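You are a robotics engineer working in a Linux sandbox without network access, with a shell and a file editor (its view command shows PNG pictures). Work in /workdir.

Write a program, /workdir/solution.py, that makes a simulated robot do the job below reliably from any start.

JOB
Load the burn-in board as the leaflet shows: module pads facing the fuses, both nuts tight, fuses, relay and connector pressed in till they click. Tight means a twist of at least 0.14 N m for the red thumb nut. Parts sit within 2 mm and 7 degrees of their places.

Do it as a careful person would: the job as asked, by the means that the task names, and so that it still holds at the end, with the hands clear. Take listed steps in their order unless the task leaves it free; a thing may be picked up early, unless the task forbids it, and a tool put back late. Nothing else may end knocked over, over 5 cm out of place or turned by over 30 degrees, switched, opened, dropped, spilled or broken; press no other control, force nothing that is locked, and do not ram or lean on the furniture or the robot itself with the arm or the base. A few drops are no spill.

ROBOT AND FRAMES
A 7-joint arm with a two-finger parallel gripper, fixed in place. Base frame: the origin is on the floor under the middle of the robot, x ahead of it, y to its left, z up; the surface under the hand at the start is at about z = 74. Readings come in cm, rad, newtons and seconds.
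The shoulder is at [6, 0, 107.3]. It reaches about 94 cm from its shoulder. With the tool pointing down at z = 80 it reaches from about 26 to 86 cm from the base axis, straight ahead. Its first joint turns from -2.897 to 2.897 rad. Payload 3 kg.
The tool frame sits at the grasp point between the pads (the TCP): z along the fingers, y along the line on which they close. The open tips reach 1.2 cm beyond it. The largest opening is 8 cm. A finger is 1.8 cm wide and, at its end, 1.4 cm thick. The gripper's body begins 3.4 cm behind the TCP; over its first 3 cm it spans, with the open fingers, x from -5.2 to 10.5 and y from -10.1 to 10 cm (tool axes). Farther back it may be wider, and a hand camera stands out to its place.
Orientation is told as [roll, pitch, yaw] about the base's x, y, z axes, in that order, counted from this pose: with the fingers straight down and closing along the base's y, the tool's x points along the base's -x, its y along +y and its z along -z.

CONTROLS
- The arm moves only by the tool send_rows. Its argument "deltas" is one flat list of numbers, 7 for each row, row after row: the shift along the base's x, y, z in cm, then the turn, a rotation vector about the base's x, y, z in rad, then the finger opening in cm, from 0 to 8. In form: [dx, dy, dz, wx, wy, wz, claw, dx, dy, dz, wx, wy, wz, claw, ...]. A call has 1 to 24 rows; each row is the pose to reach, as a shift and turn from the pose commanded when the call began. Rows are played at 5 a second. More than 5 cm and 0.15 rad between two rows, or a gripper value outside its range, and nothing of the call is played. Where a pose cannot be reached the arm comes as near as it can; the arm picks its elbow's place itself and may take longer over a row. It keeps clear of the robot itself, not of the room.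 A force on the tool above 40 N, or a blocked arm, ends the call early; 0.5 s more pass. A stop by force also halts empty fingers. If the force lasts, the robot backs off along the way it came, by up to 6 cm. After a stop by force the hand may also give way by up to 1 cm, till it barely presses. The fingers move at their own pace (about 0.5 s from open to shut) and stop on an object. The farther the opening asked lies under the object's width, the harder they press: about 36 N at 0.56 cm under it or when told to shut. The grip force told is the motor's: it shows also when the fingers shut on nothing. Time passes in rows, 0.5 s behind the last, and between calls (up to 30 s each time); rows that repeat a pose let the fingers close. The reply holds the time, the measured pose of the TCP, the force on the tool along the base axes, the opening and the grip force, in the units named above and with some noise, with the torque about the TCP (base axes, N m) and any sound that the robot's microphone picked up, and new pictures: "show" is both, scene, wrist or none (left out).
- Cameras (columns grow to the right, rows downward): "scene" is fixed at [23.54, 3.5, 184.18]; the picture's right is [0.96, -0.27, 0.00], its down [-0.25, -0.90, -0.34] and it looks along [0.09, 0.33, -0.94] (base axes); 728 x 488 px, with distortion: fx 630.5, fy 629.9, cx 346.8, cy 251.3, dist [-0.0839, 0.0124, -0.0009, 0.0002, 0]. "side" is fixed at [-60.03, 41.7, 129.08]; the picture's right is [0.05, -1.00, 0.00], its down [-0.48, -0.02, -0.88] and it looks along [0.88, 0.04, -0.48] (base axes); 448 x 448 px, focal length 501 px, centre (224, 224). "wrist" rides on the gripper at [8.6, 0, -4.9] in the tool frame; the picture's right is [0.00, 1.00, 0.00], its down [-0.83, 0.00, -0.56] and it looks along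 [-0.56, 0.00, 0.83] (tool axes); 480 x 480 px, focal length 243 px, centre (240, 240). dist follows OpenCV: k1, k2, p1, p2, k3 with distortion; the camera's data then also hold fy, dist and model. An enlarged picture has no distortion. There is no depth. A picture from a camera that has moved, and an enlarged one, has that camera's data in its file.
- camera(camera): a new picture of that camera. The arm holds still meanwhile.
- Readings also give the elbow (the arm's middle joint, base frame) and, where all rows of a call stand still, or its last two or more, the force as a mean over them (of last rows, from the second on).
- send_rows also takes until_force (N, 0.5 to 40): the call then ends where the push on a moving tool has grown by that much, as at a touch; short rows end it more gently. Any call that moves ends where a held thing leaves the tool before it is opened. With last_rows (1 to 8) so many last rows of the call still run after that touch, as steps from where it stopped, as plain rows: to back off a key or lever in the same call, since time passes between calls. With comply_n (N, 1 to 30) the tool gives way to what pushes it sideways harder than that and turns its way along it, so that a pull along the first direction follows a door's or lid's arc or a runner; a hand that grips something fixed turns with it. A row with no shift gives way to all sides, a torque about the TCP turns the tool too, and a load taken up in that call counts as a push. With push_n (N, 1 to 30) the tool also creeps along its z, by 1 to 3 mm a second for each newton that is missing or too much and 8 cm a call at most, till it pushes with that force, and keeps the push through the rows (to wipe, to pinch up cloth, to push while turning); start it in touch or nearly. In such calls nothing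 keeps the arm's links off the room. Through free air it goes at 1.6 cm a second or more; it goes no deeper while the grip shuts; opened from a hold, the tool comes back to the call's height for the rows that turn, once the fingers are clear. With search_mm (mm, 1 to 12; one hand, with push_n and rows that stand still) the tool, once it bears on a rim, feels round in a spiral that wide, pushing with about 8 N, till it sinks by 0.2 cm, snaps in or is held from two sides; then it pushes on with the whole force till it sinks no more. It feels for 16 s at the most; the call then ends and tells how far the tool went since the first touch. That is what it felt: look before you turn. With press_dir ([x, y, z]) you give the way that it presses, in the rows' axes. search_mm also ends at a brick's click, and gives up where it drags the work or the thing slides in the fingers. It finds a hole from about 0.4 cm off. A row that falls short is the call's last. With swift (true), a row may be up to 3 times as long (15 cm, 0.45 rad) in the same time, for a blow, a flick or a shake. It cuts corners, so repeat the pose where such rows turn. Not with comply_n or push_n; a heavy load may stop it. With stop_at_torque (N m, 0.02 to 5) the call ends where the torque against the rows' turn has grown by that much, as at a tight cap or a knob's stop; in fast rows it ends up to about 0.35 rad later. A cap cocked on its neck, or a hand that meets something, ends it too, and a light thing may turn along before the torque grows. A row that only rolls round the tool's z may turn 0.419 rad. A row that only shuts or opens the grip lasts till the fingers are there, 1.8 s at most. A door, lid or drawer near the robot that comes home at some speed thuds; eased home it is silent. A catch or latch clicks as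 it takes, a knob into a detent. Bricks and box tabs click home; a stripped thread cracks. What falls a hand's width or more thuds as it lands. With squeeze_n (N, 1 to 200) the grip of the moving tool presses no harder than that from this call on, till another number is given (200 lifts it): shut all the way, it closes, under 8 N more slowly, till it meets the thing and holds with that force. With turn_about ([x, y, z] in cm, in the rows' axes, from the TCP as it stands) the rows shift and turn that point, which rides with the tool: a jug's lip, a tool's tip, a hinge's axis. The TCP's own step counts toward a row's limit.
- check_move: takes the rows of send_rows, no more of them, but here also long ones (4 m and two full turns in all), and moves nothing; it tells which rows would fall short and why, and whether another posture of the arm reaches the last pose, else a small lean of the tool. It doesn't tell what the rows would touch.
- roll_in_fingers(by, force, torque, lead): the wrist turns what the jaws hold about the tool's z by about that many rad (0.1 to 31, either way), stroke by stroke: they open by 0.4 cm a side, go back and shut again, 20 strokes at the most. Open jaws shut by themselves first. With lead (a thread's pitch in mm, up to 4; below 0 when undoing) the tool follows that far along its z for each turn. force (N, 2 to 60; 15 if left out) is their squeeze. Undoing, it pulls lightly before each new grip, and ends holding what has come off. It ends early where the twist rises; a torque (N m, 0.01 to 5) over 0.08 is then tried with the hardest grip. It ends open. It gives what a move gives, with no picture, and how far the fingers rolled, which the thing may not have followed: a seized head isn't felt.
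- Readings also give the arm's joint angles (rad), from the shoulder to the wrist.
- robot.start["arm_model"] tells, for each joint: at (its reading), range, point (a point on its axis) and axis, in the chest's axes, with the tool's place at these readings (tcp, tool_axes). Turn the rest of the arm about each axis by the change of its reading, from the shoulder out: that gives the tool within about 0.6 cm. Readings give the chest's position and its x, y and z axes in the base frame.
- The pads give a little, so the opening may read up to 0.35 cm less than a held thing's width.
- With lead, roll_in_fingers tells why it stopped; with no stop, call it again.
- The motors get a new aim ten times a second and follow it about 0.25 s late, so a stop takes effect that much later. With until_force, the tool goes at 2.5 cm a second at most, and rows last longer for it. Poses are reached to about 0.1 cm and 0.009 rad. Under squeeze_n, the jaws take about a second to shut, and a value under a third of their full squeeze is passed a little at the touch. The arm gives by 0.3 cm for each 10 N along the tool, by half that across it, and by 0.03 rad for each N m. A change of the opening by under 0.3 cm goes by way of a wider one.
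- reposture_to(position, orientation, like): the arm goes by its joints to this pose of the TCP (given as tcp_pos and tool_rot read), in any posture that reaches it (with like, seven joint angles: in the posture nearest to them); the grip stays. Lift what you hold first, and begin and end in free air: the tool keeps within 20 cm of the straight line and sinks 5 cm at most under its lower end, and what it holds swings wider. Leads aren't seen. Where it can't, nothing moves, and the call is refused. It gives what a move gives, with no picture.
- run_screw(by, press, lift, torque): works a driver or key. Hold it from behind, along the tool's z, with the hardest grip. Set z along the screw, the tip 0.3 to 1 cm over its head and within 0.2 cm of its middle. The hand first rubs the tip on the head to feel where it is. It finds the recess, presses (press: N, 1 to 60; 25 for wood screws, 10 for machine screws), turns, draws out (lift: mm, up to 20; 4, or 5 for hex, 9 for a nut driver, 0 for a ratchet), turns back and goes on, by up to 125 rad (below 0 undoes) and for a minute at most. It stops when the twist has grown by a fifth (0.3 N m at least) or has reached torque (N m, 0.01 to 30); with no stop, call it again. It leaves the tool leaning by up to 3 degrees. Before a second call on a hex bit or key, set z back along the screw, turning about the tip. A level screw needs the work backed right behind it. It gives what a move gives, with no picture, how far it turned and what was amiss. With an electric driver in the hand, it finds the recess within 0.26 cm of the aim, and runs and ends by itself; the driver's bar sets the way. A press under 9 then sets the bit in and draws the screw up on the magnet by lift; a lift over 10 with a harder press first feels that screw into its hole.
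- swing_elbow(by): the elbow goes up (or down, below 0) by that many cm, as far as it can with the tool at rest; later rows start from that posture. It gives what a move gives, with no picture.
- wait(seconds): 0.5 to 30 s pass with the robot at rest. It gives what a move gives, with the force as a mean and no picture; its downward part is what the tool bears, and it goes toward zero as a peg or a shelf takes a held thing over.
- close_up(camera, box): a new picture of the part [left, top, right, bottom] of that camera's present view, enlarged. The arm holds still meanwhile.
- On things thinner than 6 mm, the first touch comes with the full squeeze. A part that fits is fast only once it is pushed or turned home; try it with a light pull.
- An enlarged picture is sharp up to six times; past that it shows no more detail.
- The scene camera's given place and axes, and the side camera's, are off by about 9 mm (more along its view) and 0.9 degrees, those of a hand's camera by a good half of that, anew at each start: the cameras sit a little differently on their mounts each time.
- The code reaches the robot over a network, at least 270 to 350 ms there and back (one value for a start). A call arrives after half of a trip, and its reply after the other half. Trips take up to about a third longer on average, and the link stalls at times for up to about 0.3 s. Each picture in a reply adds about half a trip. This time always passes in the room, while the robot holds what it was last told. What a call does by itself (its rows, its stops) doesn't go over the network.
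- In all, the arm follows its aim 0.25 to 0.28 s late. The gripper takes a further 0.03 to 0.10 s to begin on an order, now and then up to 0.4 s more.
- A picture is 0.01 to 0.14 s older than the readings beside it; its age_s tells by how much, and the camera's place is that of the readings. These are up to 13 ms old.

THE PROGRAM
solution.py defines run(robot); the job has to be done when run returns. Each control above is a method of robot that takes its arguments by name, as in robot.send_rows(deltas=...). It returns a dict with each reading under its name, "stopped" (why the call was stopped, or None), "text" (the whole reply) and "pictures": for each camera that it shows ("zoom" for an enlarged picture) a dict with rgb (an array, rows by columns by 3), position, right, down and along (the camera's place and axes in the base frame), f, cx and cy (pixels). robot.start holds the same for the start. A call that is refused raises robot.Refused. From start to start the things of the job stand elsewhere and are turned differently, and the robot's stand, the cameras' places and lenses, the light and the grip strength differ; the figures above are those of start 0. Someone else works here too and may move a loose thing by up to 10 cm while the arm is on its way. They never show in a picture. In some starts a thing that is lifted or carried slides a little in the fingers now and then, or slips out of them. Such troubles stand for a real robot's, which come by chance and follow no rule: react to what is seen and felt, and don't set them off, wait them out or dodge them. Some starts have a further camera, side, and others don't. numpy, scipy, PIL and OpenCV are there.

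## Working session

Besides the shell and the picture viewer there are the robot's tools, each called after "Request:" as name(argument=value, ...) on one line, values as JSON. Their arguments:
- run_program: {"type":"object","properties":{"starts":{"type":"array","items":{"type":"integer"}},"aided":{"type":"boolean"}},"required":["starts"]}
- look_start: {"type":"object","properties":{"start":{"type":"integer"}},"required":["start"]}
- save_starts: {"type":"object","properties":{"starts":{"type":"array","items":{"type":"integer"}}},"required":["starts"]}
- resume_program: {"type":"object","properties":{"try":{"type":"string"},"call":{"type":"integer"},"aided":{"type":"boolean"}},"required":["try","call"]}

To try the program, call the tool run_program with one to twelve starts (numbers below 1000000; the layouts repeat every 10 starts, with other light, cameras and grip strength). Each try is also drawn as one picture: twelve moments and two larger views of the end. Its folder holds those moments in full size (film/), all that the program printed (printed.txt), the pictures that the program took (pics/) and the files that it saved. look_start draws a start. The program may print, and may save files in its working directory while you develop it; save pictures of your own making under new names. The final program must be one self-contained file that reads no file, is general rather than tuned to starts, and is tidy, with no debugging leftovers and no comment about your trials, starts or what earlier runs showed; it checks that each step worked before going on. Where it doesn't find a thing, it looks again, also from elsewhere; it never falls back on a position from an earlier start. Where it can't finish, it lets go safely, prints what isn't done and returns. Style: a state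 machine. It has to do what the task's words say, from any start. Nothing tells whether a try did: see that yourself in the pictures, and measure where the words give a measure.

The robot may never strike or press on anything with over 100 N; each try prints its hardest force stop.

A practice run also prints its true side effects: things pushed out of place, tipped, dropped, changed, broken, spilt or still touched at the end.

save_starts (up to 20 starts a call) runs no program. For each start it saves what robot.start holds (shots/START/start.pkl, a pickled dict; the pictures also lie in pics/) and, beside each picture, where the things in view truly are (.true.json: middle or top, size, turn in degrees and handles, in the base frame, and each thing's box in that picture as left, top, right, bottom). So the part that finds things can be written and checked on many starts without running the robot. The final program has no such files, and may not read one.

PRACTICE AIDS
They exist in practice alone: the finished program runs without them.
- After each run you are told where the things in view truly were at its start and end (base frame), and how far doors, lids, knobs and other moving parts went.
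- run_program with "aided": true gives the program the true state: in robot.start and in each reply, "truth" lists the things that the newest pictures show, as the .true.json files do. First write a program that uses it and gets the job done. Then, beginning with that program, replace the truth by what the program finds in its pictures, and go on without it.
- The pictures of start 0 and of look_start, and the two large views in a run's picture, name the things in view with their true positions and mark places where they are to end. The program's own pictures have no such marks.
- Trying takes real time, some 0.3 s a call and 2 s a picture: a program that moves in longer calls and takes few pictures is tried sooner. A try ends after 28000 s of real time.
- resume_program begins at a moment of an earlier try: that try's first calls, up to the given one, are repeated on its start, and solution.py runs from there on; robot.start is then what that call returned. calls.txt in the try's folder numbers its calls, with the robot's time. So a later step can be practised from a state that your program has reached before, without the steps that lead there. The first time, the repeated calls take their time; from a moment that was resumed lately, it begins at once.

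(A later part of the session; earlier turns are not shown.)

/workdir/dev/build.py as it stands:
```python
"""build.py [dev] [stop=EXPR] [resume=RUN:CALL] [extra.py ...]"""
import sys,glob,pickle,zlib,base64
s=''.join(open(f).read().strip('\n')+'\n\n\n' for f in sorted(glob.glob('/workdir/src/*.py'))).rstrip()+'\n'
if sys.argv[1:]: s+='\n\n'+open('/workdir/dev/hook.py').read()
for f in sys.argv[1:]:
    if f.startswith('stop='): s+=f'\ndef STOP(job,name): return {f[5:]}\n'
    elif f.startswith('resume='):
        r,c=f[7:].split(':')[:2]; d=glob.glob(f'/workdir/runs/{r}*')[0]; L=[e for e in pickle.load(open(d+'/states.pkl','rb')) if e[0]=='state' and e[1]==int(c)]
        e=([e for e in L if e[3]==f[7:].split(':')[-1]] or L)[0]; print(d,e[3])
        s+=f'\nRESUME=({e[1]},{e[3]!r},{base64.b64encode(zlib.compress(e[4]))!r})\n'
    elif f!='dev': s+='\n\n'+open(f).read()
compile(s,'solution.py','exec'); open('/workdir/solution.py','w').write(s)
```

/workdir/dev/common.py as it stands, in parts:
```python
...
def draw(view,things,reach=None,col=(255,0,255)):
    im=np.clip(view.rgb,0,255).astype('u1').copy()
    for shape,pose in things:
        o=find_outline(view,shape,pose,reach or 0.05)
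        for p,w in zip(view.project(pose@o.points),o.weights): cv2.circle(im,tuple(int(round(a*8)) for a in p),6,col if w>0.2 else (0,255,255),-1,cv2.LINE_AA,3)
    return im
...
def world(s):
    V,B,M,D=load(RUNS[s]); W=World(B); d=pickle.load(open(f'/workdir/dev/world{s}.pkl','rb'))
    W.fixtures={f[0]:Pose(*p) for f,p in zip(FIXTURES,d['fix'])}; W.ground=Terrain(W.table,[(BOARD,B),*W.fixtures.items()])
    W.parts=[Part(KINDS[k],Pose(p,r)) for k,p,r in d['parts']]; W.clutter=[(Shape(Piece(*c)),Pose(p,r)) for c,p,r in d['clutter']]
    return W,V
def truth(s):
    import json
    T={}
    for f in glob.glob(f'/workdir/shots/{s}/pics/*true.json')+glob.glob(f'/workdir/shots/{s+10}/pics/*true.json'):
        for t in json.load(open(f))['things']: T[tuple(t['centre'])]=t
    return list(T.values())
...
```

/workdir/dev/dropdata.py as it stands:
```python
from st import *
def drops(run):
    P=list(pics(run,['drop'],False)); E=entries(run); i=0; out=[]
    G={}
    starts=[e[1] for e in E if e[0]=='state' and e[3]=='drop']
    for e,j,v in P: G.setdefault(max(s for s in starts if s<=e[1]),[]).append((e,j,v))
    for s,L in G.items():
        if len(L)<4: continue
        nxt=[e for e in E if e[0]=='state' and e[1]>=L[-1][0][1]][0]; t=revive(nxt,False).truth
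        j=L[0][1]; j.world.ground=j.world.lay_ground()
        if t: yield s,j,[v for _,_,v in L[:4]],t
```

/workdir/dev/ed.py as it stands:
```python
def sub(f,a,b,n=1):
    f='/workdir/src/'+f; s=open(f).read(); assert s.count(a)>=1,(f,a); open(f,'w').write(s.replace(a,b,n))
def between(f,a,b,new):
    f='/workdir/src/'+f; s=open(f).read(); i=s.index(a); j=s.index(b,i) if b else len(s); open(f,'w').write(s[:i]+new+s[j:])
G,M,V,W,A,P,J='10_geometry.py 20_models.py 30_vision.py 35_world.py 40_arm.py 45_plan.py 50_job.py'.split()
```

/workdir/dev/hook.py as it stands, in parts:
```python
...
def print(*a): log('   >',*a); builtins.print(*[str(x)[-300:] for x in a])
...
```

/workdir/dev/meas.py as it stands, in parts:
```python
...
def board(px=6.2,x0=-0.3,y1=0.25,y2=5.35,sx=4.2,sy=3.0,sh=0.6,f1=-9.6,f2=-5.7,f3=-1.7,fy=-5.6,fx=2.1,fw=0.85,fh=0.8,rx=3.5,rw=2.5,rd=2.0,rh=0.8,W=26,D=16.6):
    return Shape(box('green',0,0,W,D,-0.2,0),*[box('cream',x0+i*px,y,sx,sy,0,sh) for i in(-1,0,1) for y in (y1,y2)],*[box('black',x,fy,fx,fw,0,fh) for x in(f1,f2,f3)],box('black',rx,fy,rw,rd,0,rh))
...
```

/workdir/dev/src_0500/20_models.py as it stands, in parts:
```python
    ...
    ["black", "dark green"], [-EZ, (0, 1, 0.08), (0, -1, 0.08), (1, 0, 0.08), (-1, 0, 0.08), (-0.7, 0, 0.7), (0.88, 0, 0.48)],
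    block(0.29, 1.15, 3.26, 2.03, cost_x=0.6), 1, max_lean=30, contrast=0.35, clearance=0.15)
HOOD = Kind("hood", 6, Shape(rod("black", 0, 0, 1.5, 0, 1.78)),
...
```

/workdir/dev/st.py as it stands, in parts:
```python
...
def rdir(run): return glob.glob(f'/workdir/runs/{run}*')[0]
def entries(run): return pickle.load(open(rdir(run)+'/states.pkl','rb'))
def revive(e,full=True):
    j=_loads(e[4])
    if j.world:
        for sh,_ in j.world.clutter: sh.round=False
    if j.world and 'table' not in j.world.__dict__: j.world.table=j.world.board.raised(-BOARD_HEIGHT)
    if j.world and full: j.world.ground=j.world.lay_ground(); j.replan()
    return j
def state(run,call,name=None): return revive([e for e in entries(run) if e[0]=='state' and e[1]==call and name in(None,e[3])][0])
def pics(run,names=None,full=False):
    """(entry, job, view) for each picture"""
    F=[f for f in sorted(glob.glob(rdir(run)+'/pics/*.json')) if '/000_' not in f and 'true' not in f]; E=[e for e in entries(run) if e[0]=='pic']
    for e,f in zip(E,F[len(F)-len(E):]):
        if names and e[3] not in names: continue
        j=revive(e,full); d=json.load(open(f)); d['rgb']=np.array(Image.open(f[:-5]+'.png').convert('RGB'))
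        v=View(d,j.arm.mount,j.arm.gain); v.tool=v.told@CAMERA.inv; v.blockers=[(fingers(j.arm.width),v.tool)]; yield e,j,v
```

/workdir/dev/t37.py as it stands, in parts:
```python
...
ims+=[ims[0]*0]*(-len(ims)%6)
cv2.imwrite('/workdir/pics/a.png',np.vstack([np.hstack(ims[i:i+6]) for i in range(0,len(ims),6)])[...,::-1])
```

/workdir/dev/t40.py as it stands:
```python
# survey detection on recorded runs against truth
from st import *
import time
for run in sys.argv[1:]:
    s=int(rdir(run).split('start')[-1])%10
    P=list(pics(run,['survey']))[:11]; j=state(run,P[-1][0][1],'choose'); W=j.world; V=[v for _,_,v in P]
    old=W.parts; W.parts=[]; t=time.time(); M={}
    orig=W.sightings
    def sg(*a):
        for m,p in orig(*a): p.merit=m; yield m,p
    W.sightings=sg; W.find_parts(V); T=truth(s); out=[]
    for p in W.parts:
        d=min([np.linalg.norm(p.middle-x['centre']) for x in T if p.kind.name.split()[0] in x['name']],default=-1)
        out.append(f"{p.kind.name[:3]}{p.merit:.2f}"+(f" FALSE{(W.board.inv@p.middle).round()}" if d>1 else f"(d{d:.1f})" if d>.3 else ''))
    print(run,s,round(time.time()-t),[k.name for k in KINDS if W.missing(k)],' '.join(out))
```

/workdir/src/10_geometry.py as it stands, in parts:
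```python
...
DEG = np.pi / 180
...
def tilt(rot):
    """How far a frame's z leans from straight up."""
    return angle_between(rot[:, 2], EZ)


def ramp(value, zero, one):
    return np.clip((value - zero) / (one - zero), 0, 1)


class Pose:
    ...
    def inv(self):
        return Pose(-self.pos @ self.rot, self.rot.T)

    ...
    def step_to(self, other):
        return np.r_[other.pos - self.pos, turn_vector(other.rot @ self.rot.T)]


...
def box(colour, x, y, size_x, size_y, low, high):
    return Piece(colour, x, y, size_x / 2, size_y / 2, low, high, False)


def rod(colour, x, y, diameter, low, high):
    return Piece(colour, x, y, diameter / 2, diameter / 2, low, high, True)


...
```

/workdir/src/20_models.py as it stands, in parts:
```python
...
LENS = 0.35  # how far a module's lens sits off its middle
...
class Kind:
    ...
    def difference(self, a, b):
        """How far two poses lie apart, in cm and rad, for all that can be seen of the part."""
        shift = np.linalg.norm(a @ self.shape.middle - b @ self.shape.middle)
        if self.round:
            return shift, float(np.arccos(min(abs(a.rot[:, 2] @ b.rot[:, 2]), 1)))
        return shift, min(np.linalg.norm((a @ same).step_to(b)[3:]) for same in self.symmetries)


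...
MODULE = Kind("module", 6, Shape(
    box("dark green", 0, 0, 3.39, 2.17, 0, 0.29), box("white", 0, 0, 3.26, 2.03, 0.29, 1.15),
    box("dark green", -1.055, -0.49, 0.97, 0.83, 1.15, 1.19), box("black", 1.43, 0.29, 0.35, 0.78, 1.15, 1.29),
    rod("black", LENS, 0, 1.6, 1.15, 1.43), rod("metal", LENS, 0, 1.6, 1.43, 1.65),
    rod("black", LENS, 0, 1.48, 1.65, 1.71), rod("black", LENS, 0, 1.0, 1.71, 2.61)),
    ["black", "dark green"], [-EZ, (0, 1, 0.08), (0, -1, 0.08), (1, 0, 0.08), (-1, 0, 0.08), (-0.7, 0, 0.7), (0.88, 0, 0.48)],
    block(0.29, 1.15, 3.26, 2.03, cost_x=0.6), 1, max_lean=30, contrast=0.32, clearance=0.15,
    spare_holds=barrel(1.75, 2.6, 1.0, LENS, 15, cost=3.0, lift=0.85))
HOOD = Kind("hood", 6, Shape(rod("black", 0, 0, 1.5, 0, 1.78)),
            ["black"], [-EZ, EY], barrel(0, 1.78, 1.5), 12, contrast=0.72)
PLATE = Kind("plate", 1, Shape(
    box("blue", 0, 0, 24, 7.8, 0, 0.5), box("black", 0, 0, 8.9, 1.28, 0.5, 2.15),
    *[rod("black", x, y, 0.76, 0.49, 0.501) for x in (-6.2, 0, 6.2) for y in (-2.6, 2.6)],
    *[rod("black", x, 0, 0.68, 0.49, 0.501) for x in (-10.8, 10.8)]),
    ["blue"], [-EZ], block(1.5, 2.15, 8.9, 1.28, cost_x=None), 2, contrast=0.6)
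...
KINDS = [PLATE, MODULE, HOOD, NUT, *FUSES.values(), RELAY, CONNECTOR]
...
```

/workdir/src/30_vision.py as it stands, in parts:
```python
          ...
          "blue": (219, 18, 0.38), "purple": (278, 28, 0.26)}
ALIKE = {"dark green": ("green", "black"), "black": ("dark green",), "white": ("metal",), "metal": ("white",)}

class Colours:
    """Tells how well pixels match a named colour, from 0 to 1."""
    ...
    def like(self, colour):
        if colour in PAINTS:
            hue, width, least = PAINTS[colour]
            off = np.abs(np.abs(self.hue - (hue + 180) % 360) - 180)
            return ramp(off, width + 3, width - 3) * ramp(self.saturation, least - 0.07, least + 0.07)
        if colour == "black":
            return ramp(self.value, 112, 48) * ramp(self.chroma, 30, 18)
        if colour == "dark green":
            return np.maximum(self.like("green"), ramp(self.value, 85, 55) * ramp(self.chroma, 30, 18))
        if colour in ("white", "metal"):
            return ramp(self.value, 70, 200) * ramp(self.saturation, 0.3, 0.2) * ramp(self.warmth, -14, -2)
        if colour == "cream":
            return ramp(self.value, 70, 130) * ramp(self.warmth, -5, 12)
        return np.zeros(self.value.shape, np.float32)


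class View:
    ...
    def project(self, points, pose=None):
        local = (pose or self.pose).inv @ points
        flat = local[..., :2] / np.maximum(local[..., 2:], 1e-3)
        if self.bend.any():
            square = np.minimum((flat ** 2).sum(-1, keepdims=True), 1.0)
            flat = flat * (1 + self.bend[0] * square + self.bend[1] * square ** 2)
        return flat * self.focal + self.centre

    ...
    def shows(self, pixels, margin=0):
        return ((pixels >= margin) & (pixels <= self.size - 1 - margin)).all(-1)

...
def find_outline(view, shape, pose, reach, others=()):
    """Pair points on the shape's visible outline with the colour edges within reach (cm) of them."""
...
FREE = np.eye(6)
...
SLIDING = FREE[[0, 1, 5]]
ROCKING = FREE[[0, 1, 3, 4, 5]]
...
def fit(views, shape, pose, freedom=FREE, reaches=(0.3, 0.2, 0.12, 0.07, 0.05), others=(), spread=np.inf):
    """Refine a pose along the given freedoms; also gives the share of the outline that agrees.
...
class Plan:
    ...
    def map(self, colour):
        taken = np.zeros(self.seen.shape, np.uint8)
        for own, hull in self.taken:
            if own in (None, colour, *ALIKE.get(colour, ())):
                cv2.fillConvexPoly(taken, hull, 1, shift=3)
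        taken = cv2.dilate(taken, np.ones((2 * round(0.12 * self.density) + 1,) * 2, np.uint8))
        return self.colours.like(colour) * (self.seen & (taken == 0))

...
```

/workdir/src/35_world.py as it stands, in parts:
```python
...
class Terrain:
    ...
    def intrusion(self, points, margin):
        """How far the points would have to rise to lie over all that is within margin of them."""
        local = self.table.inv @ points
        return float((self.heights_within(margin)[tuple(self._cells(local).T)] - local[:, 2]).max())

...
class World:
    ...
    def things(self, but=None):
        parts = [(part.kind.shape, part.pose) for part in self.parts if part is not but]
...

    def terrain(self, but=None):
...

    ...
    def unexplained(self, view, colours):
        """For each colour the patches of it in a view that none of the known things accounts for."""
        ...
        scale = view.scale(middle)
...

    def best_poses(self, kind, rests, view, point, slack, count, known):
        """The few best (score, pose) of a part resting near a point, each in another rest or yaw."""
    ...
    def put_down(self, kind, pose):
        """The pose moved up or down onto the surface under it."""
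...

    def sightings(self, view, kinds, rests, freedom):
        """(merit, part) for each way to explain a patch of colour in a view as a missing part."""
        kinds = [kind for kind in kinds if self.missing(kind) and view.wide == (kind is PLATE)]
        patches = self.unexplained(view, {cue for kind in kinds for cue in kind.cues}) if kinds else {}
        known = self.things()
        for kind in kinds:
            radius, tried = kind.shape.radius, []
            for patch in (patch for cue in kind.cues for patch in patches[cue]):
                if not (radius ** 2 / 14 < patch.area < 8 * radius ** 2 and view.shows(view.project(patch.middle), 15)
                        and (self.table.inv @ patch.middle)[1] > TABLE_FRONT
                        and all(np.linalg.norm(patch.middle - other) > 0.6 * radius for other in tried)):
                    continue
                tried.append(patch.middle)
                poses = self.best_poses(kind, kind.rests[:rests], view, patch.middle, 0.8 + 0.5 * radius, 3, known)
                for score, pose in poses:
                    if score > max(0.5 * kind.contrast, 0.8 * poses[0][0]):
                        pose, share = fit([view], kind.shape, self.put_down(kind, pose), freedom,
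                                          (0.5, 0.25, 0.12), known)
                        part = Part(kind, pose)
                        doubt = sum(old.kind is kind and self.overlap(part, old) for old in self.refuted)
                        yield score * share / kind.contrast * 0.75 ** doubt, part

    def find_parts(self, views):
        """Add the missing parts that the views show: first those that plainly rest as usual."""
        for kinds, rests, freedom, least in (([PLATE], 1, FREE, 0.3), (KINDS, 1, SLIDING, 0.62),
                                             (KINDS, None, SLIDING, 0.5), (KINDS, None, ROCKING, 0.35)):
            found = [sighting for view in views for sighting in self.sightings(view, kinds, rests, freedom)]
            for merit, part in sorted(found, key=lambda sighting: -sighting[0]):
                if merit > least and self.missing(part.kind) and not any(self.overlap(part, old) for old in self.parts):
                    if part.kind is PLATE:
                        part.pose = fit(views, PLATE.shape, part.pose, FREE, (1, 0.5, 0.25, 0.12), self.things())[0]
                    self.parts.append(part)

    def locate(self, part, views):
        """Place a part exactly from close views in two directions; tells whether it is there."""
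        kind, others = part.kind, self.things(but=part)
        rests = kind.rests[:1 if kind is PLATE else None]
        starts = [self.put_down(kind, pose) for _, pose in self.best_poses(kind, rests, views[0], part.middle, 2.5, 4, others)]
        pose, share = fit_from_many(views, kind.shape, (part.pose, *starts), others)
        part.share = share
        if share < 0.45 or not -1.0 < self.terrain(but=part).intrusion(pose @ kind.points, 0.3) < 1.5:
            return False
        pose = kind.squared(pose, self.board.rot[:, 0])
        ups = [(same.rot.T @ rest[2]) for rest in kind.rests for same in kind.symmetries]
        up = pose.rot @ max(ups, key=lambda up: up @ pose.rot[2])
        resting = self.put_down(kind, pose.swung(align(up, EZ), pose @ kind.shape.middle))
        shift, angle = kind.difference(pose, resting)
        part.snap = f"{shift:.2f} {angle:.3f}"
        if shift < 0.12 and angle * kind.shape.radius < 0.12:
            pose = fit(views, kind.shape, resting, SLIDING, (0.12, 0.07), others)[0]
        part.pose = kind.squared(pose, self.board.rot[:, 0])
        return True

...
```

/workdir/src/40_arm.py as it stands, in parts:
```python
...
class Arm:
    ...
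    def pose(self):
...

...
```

```bash
cd /workdir/dev && cat > t41.py <<'E'
# per-module diagnostics in survey pictures
from st import *
run=sys.argv[1]; s=int(rdir(run).split('start')[-1])%10
P=list(pics(run,['survey']))[:11]; j=state(run,P[-1][0][1],'choose'); W=j.world; V=[v for _,_,v in P]
old=W.parts; mods=[p for p in old if p.kind is MODULE]; W.parts=[p for p in old if p.kind is not MODULE]
known=W.things(); ims=[]
oldlike=Colours.like
def mk(a,b):
    def like(self,c):
        if c=='black': return ramp(self.value,a,b)*ramp(self.chroma,30,18)
        return oldlike(self,c)
    return like
for p in mods:
    print((W.board.inv@p.middle).round(1),round(tilt(p.pose.rot)/DEG))
    for i,v in enumerate(V):
        if v.wide or not v.shows(v.project(p.middle),15): continue
        out=[]
        for ab in ((125,70),(112,48)):
            Colours.like=mk(*ab)
            pa=W.unexplained(v,['black','dark green'])
            near=[(c[0],round(b.area,1)) for c in pa for b in pa[c] if np.linalg.norm((b.middle-p.middle)[:2])<2.5]
            sc=W.best_poses(MODULE,MODULE.rests[:1],v,p.middle,1.9,3,known)
            sh=fit([v],MODULE.shape,W.put_down(MODULE,sc[0][1]),SLIDING,(.5,.25,.12),known)[1]
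            out.append(f"{near} sc{sc[0][0]:.2f} d{MODULE.difference(sc[0][1],p.pose)[1]:.1f} sh{sh:.2f}")
        print('   ',i,' | '.join(out))
        c=v.project(p.middle).astype(int); im=np.clip(v.rgb,0,255).astype('u1'); im=cv2.getRectSubPix(im,(90,90),tuple(map(float,c))); ims.append(cv2.resize(im,None,fx=2.5,fy=2.5,interpolation=cv2.INTER_CUBIC))
while len(ims)%5: ims.append(ims[0]*0)
cv2.imwrite('/workdir/pics/a.png',np.vstack([np.hstack(ims[i:i+5]) for i in range(0,len(ims),5)])[...,::-1])
E
python3 t41.py 020
```

```text
[ 1.9 12.  -0.1] 0
    5 [('b', 2.4), ('b', 0.6), ('b', 0.4), ('d', 1.3), ('d', 0.1)] sc0.40 d0.1 sh0.76 | [('b', 1.6), ('b', 0.1), ('d', 1.3), ('d', 0.1)] sc0.36 d0.1 sh0.78
    8 [('b', 2.7), ('b', 1.5), ('d', 0.7), ('d', 0.1)] sc0.33 d0.1 sh0.71 | [('b', 0.9), ('b', 0.8), ('b', 0.2), ('d', 0.7), ('d', 0.1)] sc0.30 d0.1 sh0.70
[-10.2 -13.7  -0.1] 0
    4 [('b', 1.9), ('d', 0.7), ('d', 0.1)] sc0.40 d0.0 sh0.71 | [('b', 1.4), ('d', 0.7), ('d', 0.1)] sc0.37 d0.0 sh0.73
[-40.3  -0.4  -0.1] 0
    2 [('b', 1.2), ('b', 0.2), ('b', 0.1), ('d', 0.8)] sc0.39 d0.0 sh0.61 | [('b', 0.9), ('b', 0.1), ('d', 0.8)] sc0.35 d0.0 sh0.58
    3 [('b', 1.6), ('b', 0.1), ('d', 0.8)] sc0.41 d0.0 sh0.66 | [('b', 1.0), ('b', 0.1), ('d', 0.8)] sc0.38 d0.0 sh0.64
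[-29.5  15.9  -0.1] 0
    3 [('b', 1.6), ('b', 0.5), ('b', 0.1), ('d', 0.4)] sc0.37 d0.0 sh0.65 | [('b', 0.9), ('d', 0.4)] sc0.32 d0.0 sh0.69
    5 [('b', 1.5), ('d', 0.3), ('d', 0.1)] sc0.37 d0.0 sh0.66 | [('b', 0.9), ('d', 0.3), ('d', 0.1)] sc0.31 d0.0 sh0.62
[-29.4  -1.8   0.4] 0
    2 [('b', 2.1), ('d', 0.8)] sc0.30 d0.1 sh0.64 | [('b', 1.0), ('b', 0.1), ('d', 0.8)] sc0.26 d0.1 sh0.64
    3 [('b', 2.1), ('b', 0.1), ('d', 1.1)] sc0.31 d0.1 sh0.63 | [('b', 1.4), ('d', 1.1)] sc0.29 d0.1 sh0.64
    4 [('b', 2.0), ('d', 0.6)] sc0.30 d0.1 sh0.69 | [('b', 0.9), ('b', 0.1), ('d', 0.6)] sc0.26 d0.1 sh0.68
    5 [('b', 2.1), ('d', 0.8)] sc0.31 d0.1 sh0.62 | [('b', 1.3), ('d', 0.8)] sc0.28 d0.1 sh0.61
[-31.3   7.8   0.4] 3
    3 [('b', 0.9), ('d', 0.3)] sc0.22 d0.1 sh0.63 | [('b', 0.4), ('d', 0.3)] sc0.19 d0.1 sh0.58
```

View /workdir/pics/a.png

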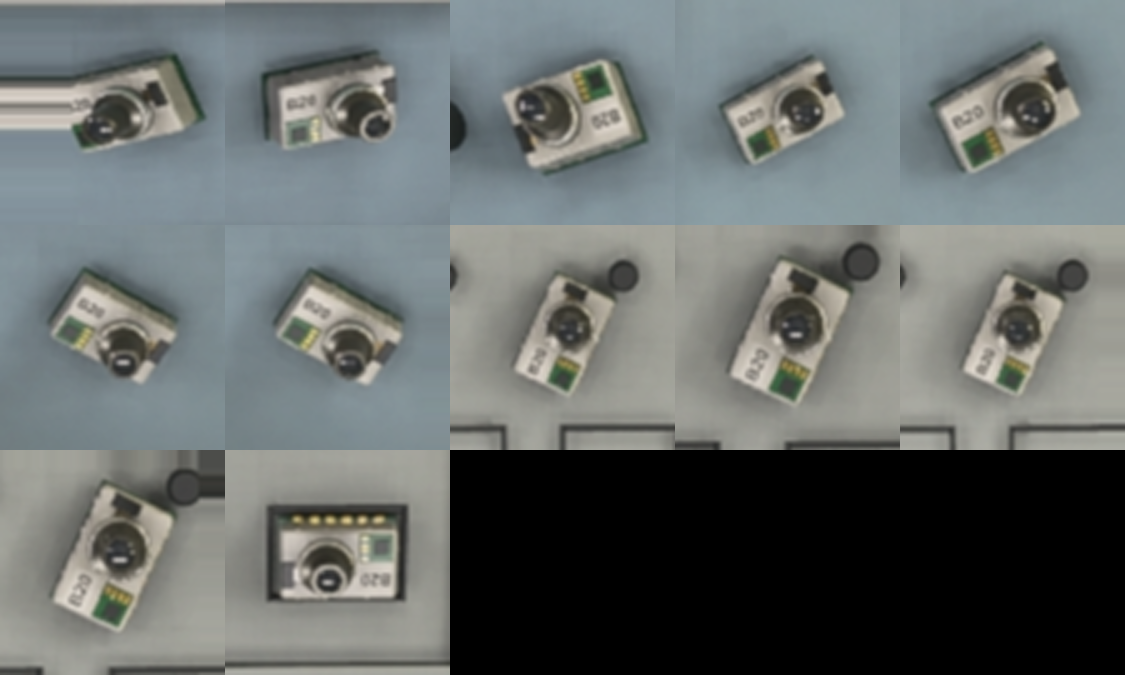

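```bash
cd /workdir/dev && python3 - <<'E'
from ed import *
sub(M,'''box("black", 1.43, 0.29, 0.35, 0.78, 1.15, 1.29),
    rod("black", LENS, 0, 1.6, 1.15, 1.43), rod("metal", LENS, 0, 1.6, 1.43, 1.65),
    rod("black", LENS, 0, 1.48, 1.65, 1.71), rod("black", LENS, 0, 1.0, 1.71, 2.61)),
    ["black", "dark green"]''','''box("dark", 1.43, 0.29, 0.35, 0.78, 1.15, 1.29),
    rod("dark", LENS, 0, 1.6, 1.15, 1.43), rod("metal", LENS, 0, 1.6, 1.43, 1.65),
    rod("dark", LENS, 0, 1.48, 1.65, 1.71), rod("dark", LENS, 0, 1.0, 1.71, 2.61)),
    ["dark", "dark green"]''')
sub(V,'''ALIKE = {"dark green": ("green", "black"), "black": ("dark green",), "white": ("metal",), "metal": ("white",)}''',
'''ALIKE = {"black": ("dark", "dark green"), "dark": ("black", "dark green"), "dark green": ("green", "black", "dark"),
         "white": ("metal",), "metal": ("white",)}''')
sub(V,'''        if colour == "dark green":''','''        if colour == "dark":
            return ramp(self.value, 125, 70) * ramp(self.chroma, 30, 18)
        if colour == "dark green":''')
sub(W,'radius ** 2 / 14 < patch.area','radius ** 2 / 20 < patch.area')
sub(M,'contrast=0.32','contrast=0.35')
E
(python3 t40.py 016 018 019 020 > /tmp/a.txt & python3 t40.py 021 022 023 > /tmp/b.txt; wait; cat /tmp/a.txt /tmp/b.txt); python3 t39.py "[(112,48)]"
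```

```text
016 7 7 [] pla0.81 hoo1.19 hoo1.17 hoo1.15 pur1.05 hoo1.02 hoo0.96 ora0.91 rel0.90 hoo0.88 mod0.87 nut0.87 red0.82 FALSE[39. -5. -1.] mod0.78 nut0.76 mod0.73 mod0.71 mod0.68 con0.67 mod0.64
018 8 33 [] pla0.89 hoo1.12 rel1.11 pur1.10 hoo1.05 hoo1.03 hoo1.00 nut0.99 ora0.93 mod0.90 red0.86 FALSE[ 29. -11.  -1.] hoo0.86 mod0.83 nut0.81 mod0.69 con0.67 mod0.64 hoo0.61 mod0.49 mod0.46
019 8 40 [] pla1.00 hoo1.11 pur1.09 hoo1.09 hoo1.09 rel1.07 nut1.04 ora1.00 hoo0.99 mod0.94 mod0.90 hoo0.87 red0.85 FALSE[ 29. -11.  -1.] nut0.83 con0.67 mod0.61 mod0.58 hoo0.54 mod0.54 mod0.48
020 6 40 [] pla0.98 hoo1.16 hoo1.10 hoo1.09 hoo1.09 red1.02 FALSE[ 39. -12.  -1.] ora1.00 rel1.00 hoo0.92 nut0.91 mod0.88 nut0.88 mod0.85 hoo0.83 pur0.77 mod0.77 con0.75 mod0.72 mod0.56 mod0.39 FALSE[-44.   7.  -0.]
021 0 23 [] pla0.92 hoo1.18 hoo1.18 hoo1.11 hoo1.07 rel1.07 nut1.04 nut1.02 hoo1.01 hoo0.98 red0.92 FALSE[-10. -13.  -1.] mod0.89 ora0.81 con0.80 mod0.78 mod0.78 mod0.78 pur0.74 mod0.59 mod0.53
022 0 28 [] pla0.96 hoo1.16 hoo1.13 hoo1.13 hoo1.09 hoo1.08 rel1.08 hoo1.07 red1.05 FALSE[-10. -13.  -1.] nut1.05 nut1.03 pur0.84 ora0.82 con0.80 mod0.79 mod0.79 mod0.74 mod0.71 mod0.53 mod0.47
023 6 32 [] pla0.98 hoo1.18 hoo1.15 hoo1.13 red1.09 FALSE[ 39. -12.  -1.] ora1.05 hoo1.05 hoo1.04 hoo1.02 nut0.94 rel0.91 mod0.91 mod0.88 nut0.87 mod0.85 con0.78 pur0.65 mod0.63 mod0.62 mod0.44
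112 48 .98(0.05) .90 .84 .92 .84 .88(0.06) .94(0.05) .91 .98 .86(0.11) .80(0.06) .80(0.05) .07(1.11) .16(0.48) .86(0.07) .97(0.04) .74 .93(0.06) .84(0.10) .53 .69(0.15) .87 .00(0.06) .96(0.09) .93 .00(0.06) .00 .90 .79(0.04) .00 .99 .99(0.06) .99(0.07) .98 .90 .90 .96 .86 .30(0.06) .94 .00
    0.88/0.14 0.47/0.00 0.72/0.00 0.52/0.00 0.56/0.00 0.64/0.00 0.54/0.00 0.88/0.16 0.87/0.00 0.67/0.00 0.54/0.00 0.44/0.00 0.67/0.14
```

```bash
cd /workdir/dev && cat > t42.py <<'E'
from dropdata import *
D=[]
for run in ('020','023'):
    E=entries(run); P=list(pics(run,['inspect']))
    for (e1,j1,v1),(e2,j,v2) in zip(P,P[1:]):
        if e2[1]-e1[1]<=3 and j.part.kind in(HOOD,) :
            nx=[x for x in E if x[0]=='state' and x[1]>=e2[1]][0]
            if nx[1]==e2[1]: D.append((run,e2[1],j,[v1,v2],revive(nx,False).part))
ims=[]
for run,n,j,V,p in D:
    if p is None: p=j.part
    O=j.world.things(but=j.part)
    q,s=fit(V,p.kind.shape,p.pose,FREE,(.25,.15,.1),O)
    if s<.35:
        print(run,n,s,[ (round(float(o.weights.sum()),1),len(o.weights)) for o in (find_outline(v,HOOD.shape,p.pose,.25,O) for v in V)], p.pose.step_to(q).round(3), tilt(p.pose.rot), np.linalg.det(q.rot))
        ims.append(np.vstack([cv2.resize(draw(v,[(HOOD.shape,p.pose)],.25),(300,300)) for v in V]))
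cv2.imwrite('/workdir/pics/a.png',np.hstack(ims)[...,::-1])
E
python3 t42.py
```

```text
023 517 0.3029197080291971 [(76.0, 157), (77.4, 125)] [-0.029 -0.062  0.033 -0.018  0.005 -0.   ] 0.0 0.9999999999999999
```

View /workdir/pics/a.png

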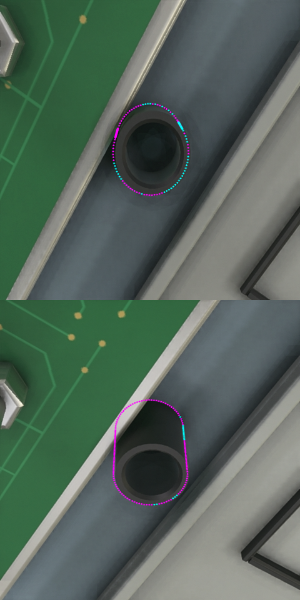

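```bash
cd /workdir/dev && sed -i "s/for run in ('020','023')/for run in ('016','018','019','020','023')/; s/in(HOOD,)/in(HOOD,RELAY)/; s/print(run,n,s,/print(run,n,p.kind.name,s,/" t42.py && python3 t42.py
```

```text
018 295 hood 0.06506849315068493 [(5.7, 157), (17.2, 157)] [ 0.336  0.573 -0.513  0.321 -0.131  0.164] 1.5707963267948966 0.9999999999999992
018 304 hood 0.15748031496062992 [(15.7, 136), (0.9, 108)] [-0.513 -0.814 -0.226 -0.839  0.461  0.096] 1.2184696179666097 0.9999999999999997
023 517 hood 0.3029197080291971 [(76.0, 157), (77.4, 125)] [-0.029 -0.062  0.033 -0.018  0.005 -0.   ] 0.0 0.9999999999999999
```

View /workdir/pics/a.png

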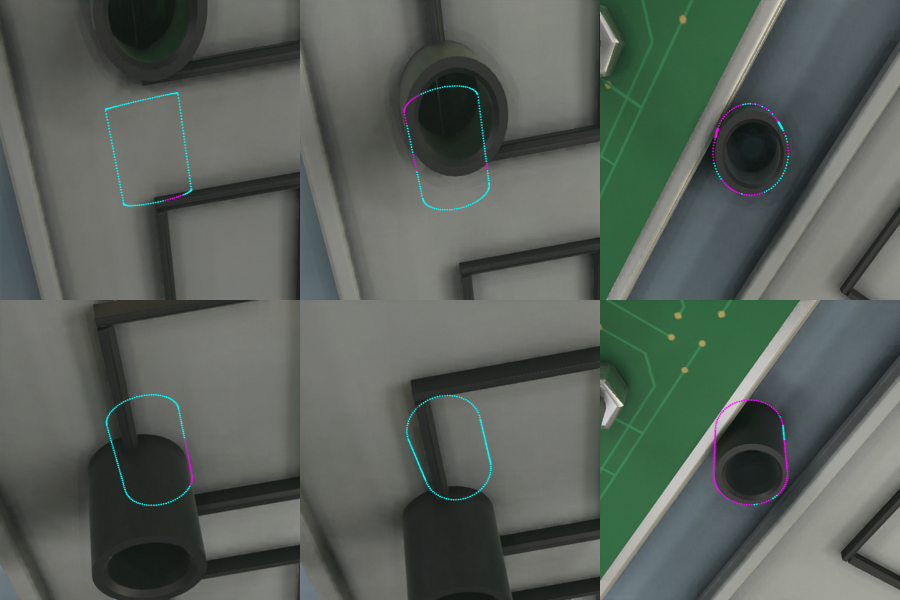

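```bash
cd /workdir/dev && cat > t43.py <<'E'
from st import *
for run in sys.argv[1:]:
    s=int(rdir(run).split('start')[-1])%10
    P=list(pics(run,['survey']))[:11]; j=state(run,P[-1][0][1],'choose'); W=j.world; V=[v for _,_,v in P]
    T=[x for x in truth(s) if 'module' in x['name']]
    W.parts=[p for p in W.parts if p.kind is not MODULE]; known=W.things(); R=[]
    for rests,fr in ((1,SLIDING),(None,ROCKING)):
      R=[]
      for v in V:
        for m,p in W.sightings(v,[MODULE],rests,fr):
            sh=fit([v],MODULE.shape,p.pose,fr,(.12,),known)[1]
            d=[np.linalg.norm(p.middle-x['centre']) for x in T]
            R.append((int(np.argmin(d)) if min(d)<1.3 else -1,round(m,2),round(m*MODULE.contrast/max(sh,.01),2),round(sh,2),tuple((W.board.inv@p.middle).round()[:2].tolist())))
      print(run,rests,[max([r[1:4] for r in R if r[0]==i],default=None) for i in range(len(T))],'FALSE',sorted([r[1:] for r in R if r[0]<0],reverse=True)[:3])
E
(python3 t43.py 016 018 019 020 > /tmp/a.txt & python3 t43.py 021 022 023 > /tmp/b.txt; wait; cat /tmp/a.txt /tmp/b.txt)
```

```text
016 1 [(0.64, 0.4, 0.56), (0.73, 0.34, 0.74), (0.87, 0.39, 0.78), (0.68, 0.35, 0.68), (0.78, 0.38, 0.72), (0.71, 0.34, 0.73)] FALSE [(0.12, 0.21, 0.2, (42.0, -10.0)), (0.09, 0.16, 0.2, (42.0, -10.0)), (0.05, 0.17, 0.11, (-44.0, 15.0))]
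016 None [(0.71, 0.38, 0.65), (0.76, 0.35, 0.76), (0.92, 0.37, 0.87), (0.71, 0.34, 0.73), (0.77, 0.38, 0.71), (0.77, 0.34, 0.8)] FALSE [(0.32, 0.36, 0.31, (-44.0, 10.0)), (0.27, 0.51, 0.18, (-45.0, 11.0)), (0.27, 0.33, 0.28, (-44.0, 10.0))]
018 1 [(0.9, 0.38, 0.83), (0.69, 0.37, 0.65), (0.46, 0.27, 0.59), (0.64, 0.33, 0.67), (0.43, 0.29, 0.52), (0.83, 0.39, 0.75)] FALSE [(0.16, 0.21, 0.27, (14.0, -5.0))]
018 None [(0.94, 0.38, 0.86), (0.76, 0.37, 0.72), (0.46, 0.27, 0.59), (0.7, 0.35, 0.7), (0.49, 0.32, 0.53), (0.84, 0.36, 0.8)] FALSE [(0.28, 0.34, 0.29, (-44.0, 10.0)), (0.27, 0.46, 0.21, (-45.0, 7.0)), (0.26, 0.19, 0.47, (-44.0, 18.0))]
019 1 [(0.94, 0.4, 0.83), (0.58, 0.33, 0.63), (0.47, 0.3, 0.55), (0.61, 0.33, 0.65), (0.54, 0.34, 0.56), (0.9, 0.38, 0.83)] FALSE [(0.19, 0.24, 0.28, (14.0, -5.0)), (0.17, 0.24, 0.24, (14.0, -5.0)), (0.13, 0.17, 0.26, (15.0, -3.0))]
019 None [(0.97, 0.39, 0.87), (0.71, 0.32, 0.78), (0.48, 0.29, 0.59), (0.7, 0.33, 0.75), (0.62, 0.35, 0.62), (0.85, 0.37, 0.8)] FALSE [(0.25, 0.33, 0.27, (-44.0, 6.0)), (0.24, 0.32, 0.26, (-44.0, 10.0)), (0.23, 0.39, 0.21, (-45.0, 7.0))]
020 1 [(0.37, 0.23, 0.57), (0.56, 0.31, 0.63), (0.85, 0.43, 0.69), (0.72, 0.38, 0.67), (0.77, 0.4, 0.67), (0.88, 0.41, 0.75)] FALSE [(0.06, 0.15, 0.14, (-45.0, 20.0))]
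020 None [(0.36, 0.21, 0.6), (0.61, 0.32, 0.67), (0.82, 0.41, 0.7), (0.7, 0.35, 0.7), (0.84, 0.4, 0.74), (0.89, 0.4, 0.78)] FALSE [(0.39, 0.39, 0.35, (-44.0, 7.0)), (0.3, 0.35, 0.3, (-44.0, 10.0)), (0.28, 0.36, 0.27, (-44.0, 6.0))]
021 1 [(0.78, 0.35, 0.78), (0.89, 0.42, 0.75), (0.53, 0.24, 0.78), (0.78, 0.36, 0.77), (0.78, 0.34, 0.8), (0.59, 0.31, 0.66)] FALSE []
021 None [(0.81, 0.36, 0.79), (0.92, 0.42, 0.76), (0.55, 0.24, 0.79), (0.79, 0.33, 0.83), (0.79, 0.33, 0.83), (0.63, 0.32, 0.69)] FALSE [(0.28, 0.52, 0.19, (-45.0, 11.0)), (0.28, 0.34, 0.29, (-44.0, 10.0)), (0.26, 0.37, 0.24, (-44.0, 6.0))]
022 1 [(0.74, 0.37, 0.7), (0.79, 0.37, 0.74), (0.48, 0.25, 0.68), (0.79, 0.37, 0.75), (0.71, 0.33, 0.74), (0.53, 0.29, 0.63)] FALSE [(0.06, 0.19, 0.1, (-44.0, 19.0)), (0.05, 0.22, 0.07, (25.0, -22.0))]
022 None [(0.78, 0.36, 0.76), (0.84, 0.42, 0.71), (0.47, 0.24, 0.69), (0.73, 0.38, 0.68), (0.68, 0.34, 0.69), (0.57, 0.3, 0.65)] FALSE [(0.27, 0.44, 0.21, (-45.0, 11.0)), (0.26, 0.4, 0.23, (-44.0, 10.0)), (0.26, 0.35, 0.26, (-44.0, 6.0))]
023 1 [(0.42, 0.25, 0.57), (0.62, 0.31, 0.69), (0.91, 0.41, 0.77), (0.85, 0.42, 0.7), (0.63, 0.39, 0.56), (0.88, 0.39, 0.8)] FALSE [(0.06, 0.17, 0.13, (-44.0, 15.0)), (0.06, 0.16, 0.13, (-44.0, 19.0))]
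023 None [(0.44, 0.24, 0.63), (0.64, 0.35, 0.64), (0.9, 0.42, 0.75), (0.78, 0.38, 0.71), (0.7, 0.38, 0.64), (0.89, 0.39, 0.8)] FALSE [(0.31, 0.38, 0.29, (-44.0, 10.0)), (0.29, 0.36, 0.29, (-44.0, 10.0)), (0.28, 0.49, 0.2, (-45.0, 7.0))]
```

```bash
cd /workdir/dev && python3 - <<'E'
from ed import *
sub(W,'yield score * share / kind.contrast * 0.75 ** doubt, part','yield min(score / kind.contrast, 1) * share * 0.75 ** doubt, part')
sub(M,'contrast=0.35','contrast=0.3')
sub(W,'''        if share < 0.45 or not -1.0 < self.terrain(but=part).intrusion(pose @ kind.points, 0.3) < 1.5:
''','''        rests_there = -1.0 < self.terrain(but=part).intrusion(pose @ kind.points, 0.3) < 1.5
        if share < (0.45 if rests_there else 0.7):
''')
E
(python3 t40.py 016 018 019 020 > /tmp/a.txt & python3 t40.py 021 022 023 > /tmp/b.txt; wait; cat /tmp/a.txt /tmp/b.txt); cat t37.py; python3 t37.py
```

```text
016 7 25 [] pla0.78 hoo1.00 hoo1.00 hoo1.00 pur1.00 hoo0.93 hoo0.92 rel0.90 hoo0.86 ora0.85 nut0.84 red0.82 FALSE[39. -5. -1.] mod0.82 nut0.76 mod0.74 mod0.71 mod0.70 mod0.69 con0.67 mod0.56
018 8 28 [] pla0.81 hoo1.00 hoo1.00 hoo1.00 rel1.00 nut0.94 hoo0.93 pur0.91 red0.86 FALSE[ 29. -11.  -1.] hoo0.86 ora0.85 mod0.83 nut0.81 mod0.79 con0.67 mod0.65 mod0.64 hoo0.61 mod0.54 mod0.56
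019 8 21 [] pla0.84 hoo1.00 hoo1.00 rel1.00 hoo0.99 nut0.97 hoo0.97 pur0.94 mod0.87 hoo0.87 ora0.85 mod0.85 red0.85 FALSE[ 29. -11.  -1.] nut0.83 con0.67 mod0.65 mod0.60 mod0.57 mod0.55 hoo0.54
020 6 35 [] pla0.85 hoo1.00 hoo1.00 red1.00 FALSE[ 39. -12.  -1.] ora1.00 hoo0.96 hoo0.96 rel0.96 hoo0.89 nut0.87 nut0.87 hoo0.83 pur0.77 mod0.77 con0.75 mod0.73 mod0.69 mod0.66 mod0.66 mod0.44 FALSE[-44.   7.  -0.]
021 0 10 [] pla0.81 hoo1.00 hoo1.00 hoo1.00 nut1.00 hoo1.00 rel0.98 nut0.96 hoo0.93 hoo0.89 con0.80 red0.79 FALSE[-10. -13.  -1.] ora0.78 mod0.77 mod0.76 mod0.76 pur0.74 mod0.73 mod0.67 mod0.62
022 0 16 [] pla0.83 hoo1.00 hoo1.00 hoo1.00 hoo1.00 hoo1.00 nut1.00 rel0.98 nut0.97 hoo0.97 red0.85 FALSE[-10. -13.  -1.] pur0.84 con0.80 mod0.78 ora0.75 mod0.73 mod0.72 mod0.70 mod0.61 mod0.57
023 6 28 [] pla0.85 hoo1.00 hoo1.00 hoo1.00 hoo1.00 hoo1.00 ora1.00 red1.00 FALSE[ 39. -12.  -1.] hoo0.96 rel0.90 nut0.90 nut0.87 mod0.81 con0.78 mod0.78 mod0.71 mod0.69 pur0.65 mod0.56 mod0.51
from dropdata import *
import time
ims=[]
for s,j,V,t in drops('023'):
    W=j.world; B=W.board; k=j.part.kind; c=np.array(t['centre']); old=list(W.parts); T=time.time()
    W.find_parts(V[:2]); new=[p for p in W.parts if p not in old]
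    print(s,k.name,(B.inv@c).round(1),t['tilt'],'missing',W.missing(k),[(p.kind.name,round(np.linalg.norm(p.middle-c),2),round(tilt(p.pose.rot)/DEG)) for p in new],round(time.time()-T,1))
    ims.append(crop(V[1],[],c,4,200))
ims+=[ims[0]*0]*(-len(ims)%6)
cv2.imwrite('/workdir/pics/a.png',np.vstack([np.hstack(ims[i:i+6]) for i in range(0,len(ims),6)])[...,::-1])
81 module [16.2 -6.2 -0.1] 0 missing 0 [('module', np.float64(0.02), 0)] 0.4
123 module [5.8 5.5 1.6] 0 missing 0 [('module', np.float64(0.46), 0)] 1.2
168 module [-6.3  0.5  2. ] 0 missing 0 [('module', np.float64(0.1), 0)] 0.2
193 module [-5.3  3.   1.6] 20 missing 0 [('module', np.float64(0.41), 22)] 1.9
233 module [-0.4  0.2  1.6] 0 missing 0 [('module', np.float64(0.45), 0)] 1.4
276 module [ 5.3 -0.1  2. ] 10 missing 0 [('module', np.float64(0.05), 0)] 1.1
301 module [-5.  -7.5  1.3] 0 missing 0 [('module', np.float64(0.04), 0)] 1.3
346 hood [ 0.5 -4.6  0.9] 0 missing 0 [('hood', np.float64(0.06), 0)] 0.1
368 hood [-1.  -3.8  0.9] 0 missing 0 [('hood', np.float64(0.11), 0)] 0.1
410 hood [-3.5  2.3  0.9] 0 missing 0 [('hood', np.float64(0.03), 0)] 0.3
455 hood [-7.3  3.1  0.9] 180 missing 0 [('hood', np.float64(0.06), 4)] 0.6
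502 hood [-14.3   2.7  -0.5] 0 missing 0 [('hood', np.float64(0.1), 9)] 0.5
529 hood [10.6  5.2  0.9] 0 missing 0 [('hood', np.float64(0.13), 0)] 0.1
570 plate [0.  2.8 4.9] 0 missing 1 [] 1.8
596 nut [-19.    2.7   0.2] 90 missing 0 [('nut', np.float64(0.43), 19)] 0.6
638 nut [-6.6  1.9  5. ] 0 missing 1 [] 0.6
```

```bash
cd /workdir/dev && python3 - <<'E'
from ed import *
sub(W,'''        for kinds, rests, freedom, least in (([PLATE], 1, FREE, 0.3), (KINDS, 1, SLIDING, 0.62),
                                             (KINDS, None, SLIDING, 0.5), (KINDS, None, ROCKING, 0.35)):''','''        for kinds, rests, freedom, least in (([PLATE], 1, FREE, 0.3), (KINDS, 1, SLIDING, 0.62), (KINDS, None, SLIDING, 0.5),
                                             ([MODULE], 1, SLIDING, 0.35), (KINDS, None, ROCKING, 0.35)):''')
E
python3 t40.py 020; cd ..; python3 dev/build.py "stop=GIVEUP(job,name,each=2,early=4,total=9)"
```

```text
020 6 22 [] pla0.85 hoo1.00 hoo1.00 red1.00 FALSE[ 39. -12.  -1.] ora1.00 hoo0.96 hoo0.96 rel0.96 hoo0.89 nut0.87 nut0.87 hoo0.83 pur0.77 mod0.77 con0.75 mod0.73 mod0.69 mod0.66 mod0.66 mod0.43
```

Request:
run_program(starts=[40])

```text
start 40: the program ran to its end; ended at 1224 s after 651 calls; force stops 1, the hardest at 40 N; side effects: none; picture: runs/024_start40/film.png
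truly, at the start (base frame, cm): camera module middle [-0.7, 50.8, 75.3], turned -158.0 degrees; lens hood middle [20.2, 34.3, 74.9], turned -172.0 degrees; camera module middle [25.2, 73.0, 75.3], turned 90.0 degrees; lens hood middle [26.8, 29.6, 74.9], turned 61.0 degrees; camera module middle [23.3, 62.5, 75.8], turned -45.0 degrees; lens hood middle [4.3, 57.1, 75.4], turned 162.0 degrees; camera module middle [15.9, 77.6, 75.3], turned 144.0 degrees; lens hood middle [11.6, 37.1, 74.9], turned 1.0 degrees; camera module middle [4.3, 47.3, 75.3], turned 174.0 degrees; lens hood middle [-5.2, 57.4, 74.9], turned -19.0 degrees; camera module middle [13.0, 55.0, 75.8], turned -174.0 degrees; lens hood middle [29.1, 24.3, 74.9], turned -103.0 degrees; hold-down plate middle [56.6, 27.2, 76.5], turned -45.0 degrees; red thumb nut middle [40.2, 51.3, 74.7], turned 122.0 degrees; red thumb nut middle [44.5, 13.0, 75.2], turned -146.0 degrees; purple blade fuse middle [57.7, 12.9, 74.8], turned -38.0 degrees
truly, at the end (base frame, cm): camera module middle [31.1, 51.5, 77.0], turned -45.0 degrees; lens hood middle [31.3, 51.2, 78.3], turned 98.0 degrees; camera module middle [27.3, 47.9, 77.0], turned -45.0 degrees; lens hood middle [36.4, 38.8, 78.4], turned 61.0 degrees; camera module middle [35.4, 47.1, 77.0], turned -45.0 degrees; lens hood middle [39.9, 42.5, 78.3], turned 160.0 degrees; camera module middle [31.7, 43.5, 77.0], turned -45.0 degrees; lens hood middle [35.6, 46.8, 78.3], turned 1.0 degrees; camera module middle [36.1, 39.1, 77.0], turned -45.0 degrees; lens hood middle [27.5, 47.6, 78.3], turned 10.0 degrees; camera module middle [39.7, 42.8, 77.0], turned -45.0 degrees; lens hood middle [31.9, 43.3, 78.3], turned -163.0 degrees; hold-down plate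 middle [33.9, 45.1, 80.3], turned 135.0 degrees; red thumb nut middle [26.2, 52.7, 80.4], turned -12.0 degrees; red thumb nut middle [41.5, 37.4, 80.4], turned -38.0 degrees; purple blade fuse middle [21.0, 46.1, 76.6], turned -46.0 degrees
gap 0.608 0.8159509202453987
gap 0.004 0.7969924812030075
gap 0.538 0.8930817610062893
gap 0.012 0.7925925925925926
gap 0.009 0.8188405797101449
gap -0.003 0.9863013698630136
gap 0.004 0.8321167883211679
gap -0.003 0.9183673469387755
gap -0.005 0.8518518518518519
red fuse: the part does not sit in its place
real 1923 sim 1223.9 calls 651 pics 129 done 24
```

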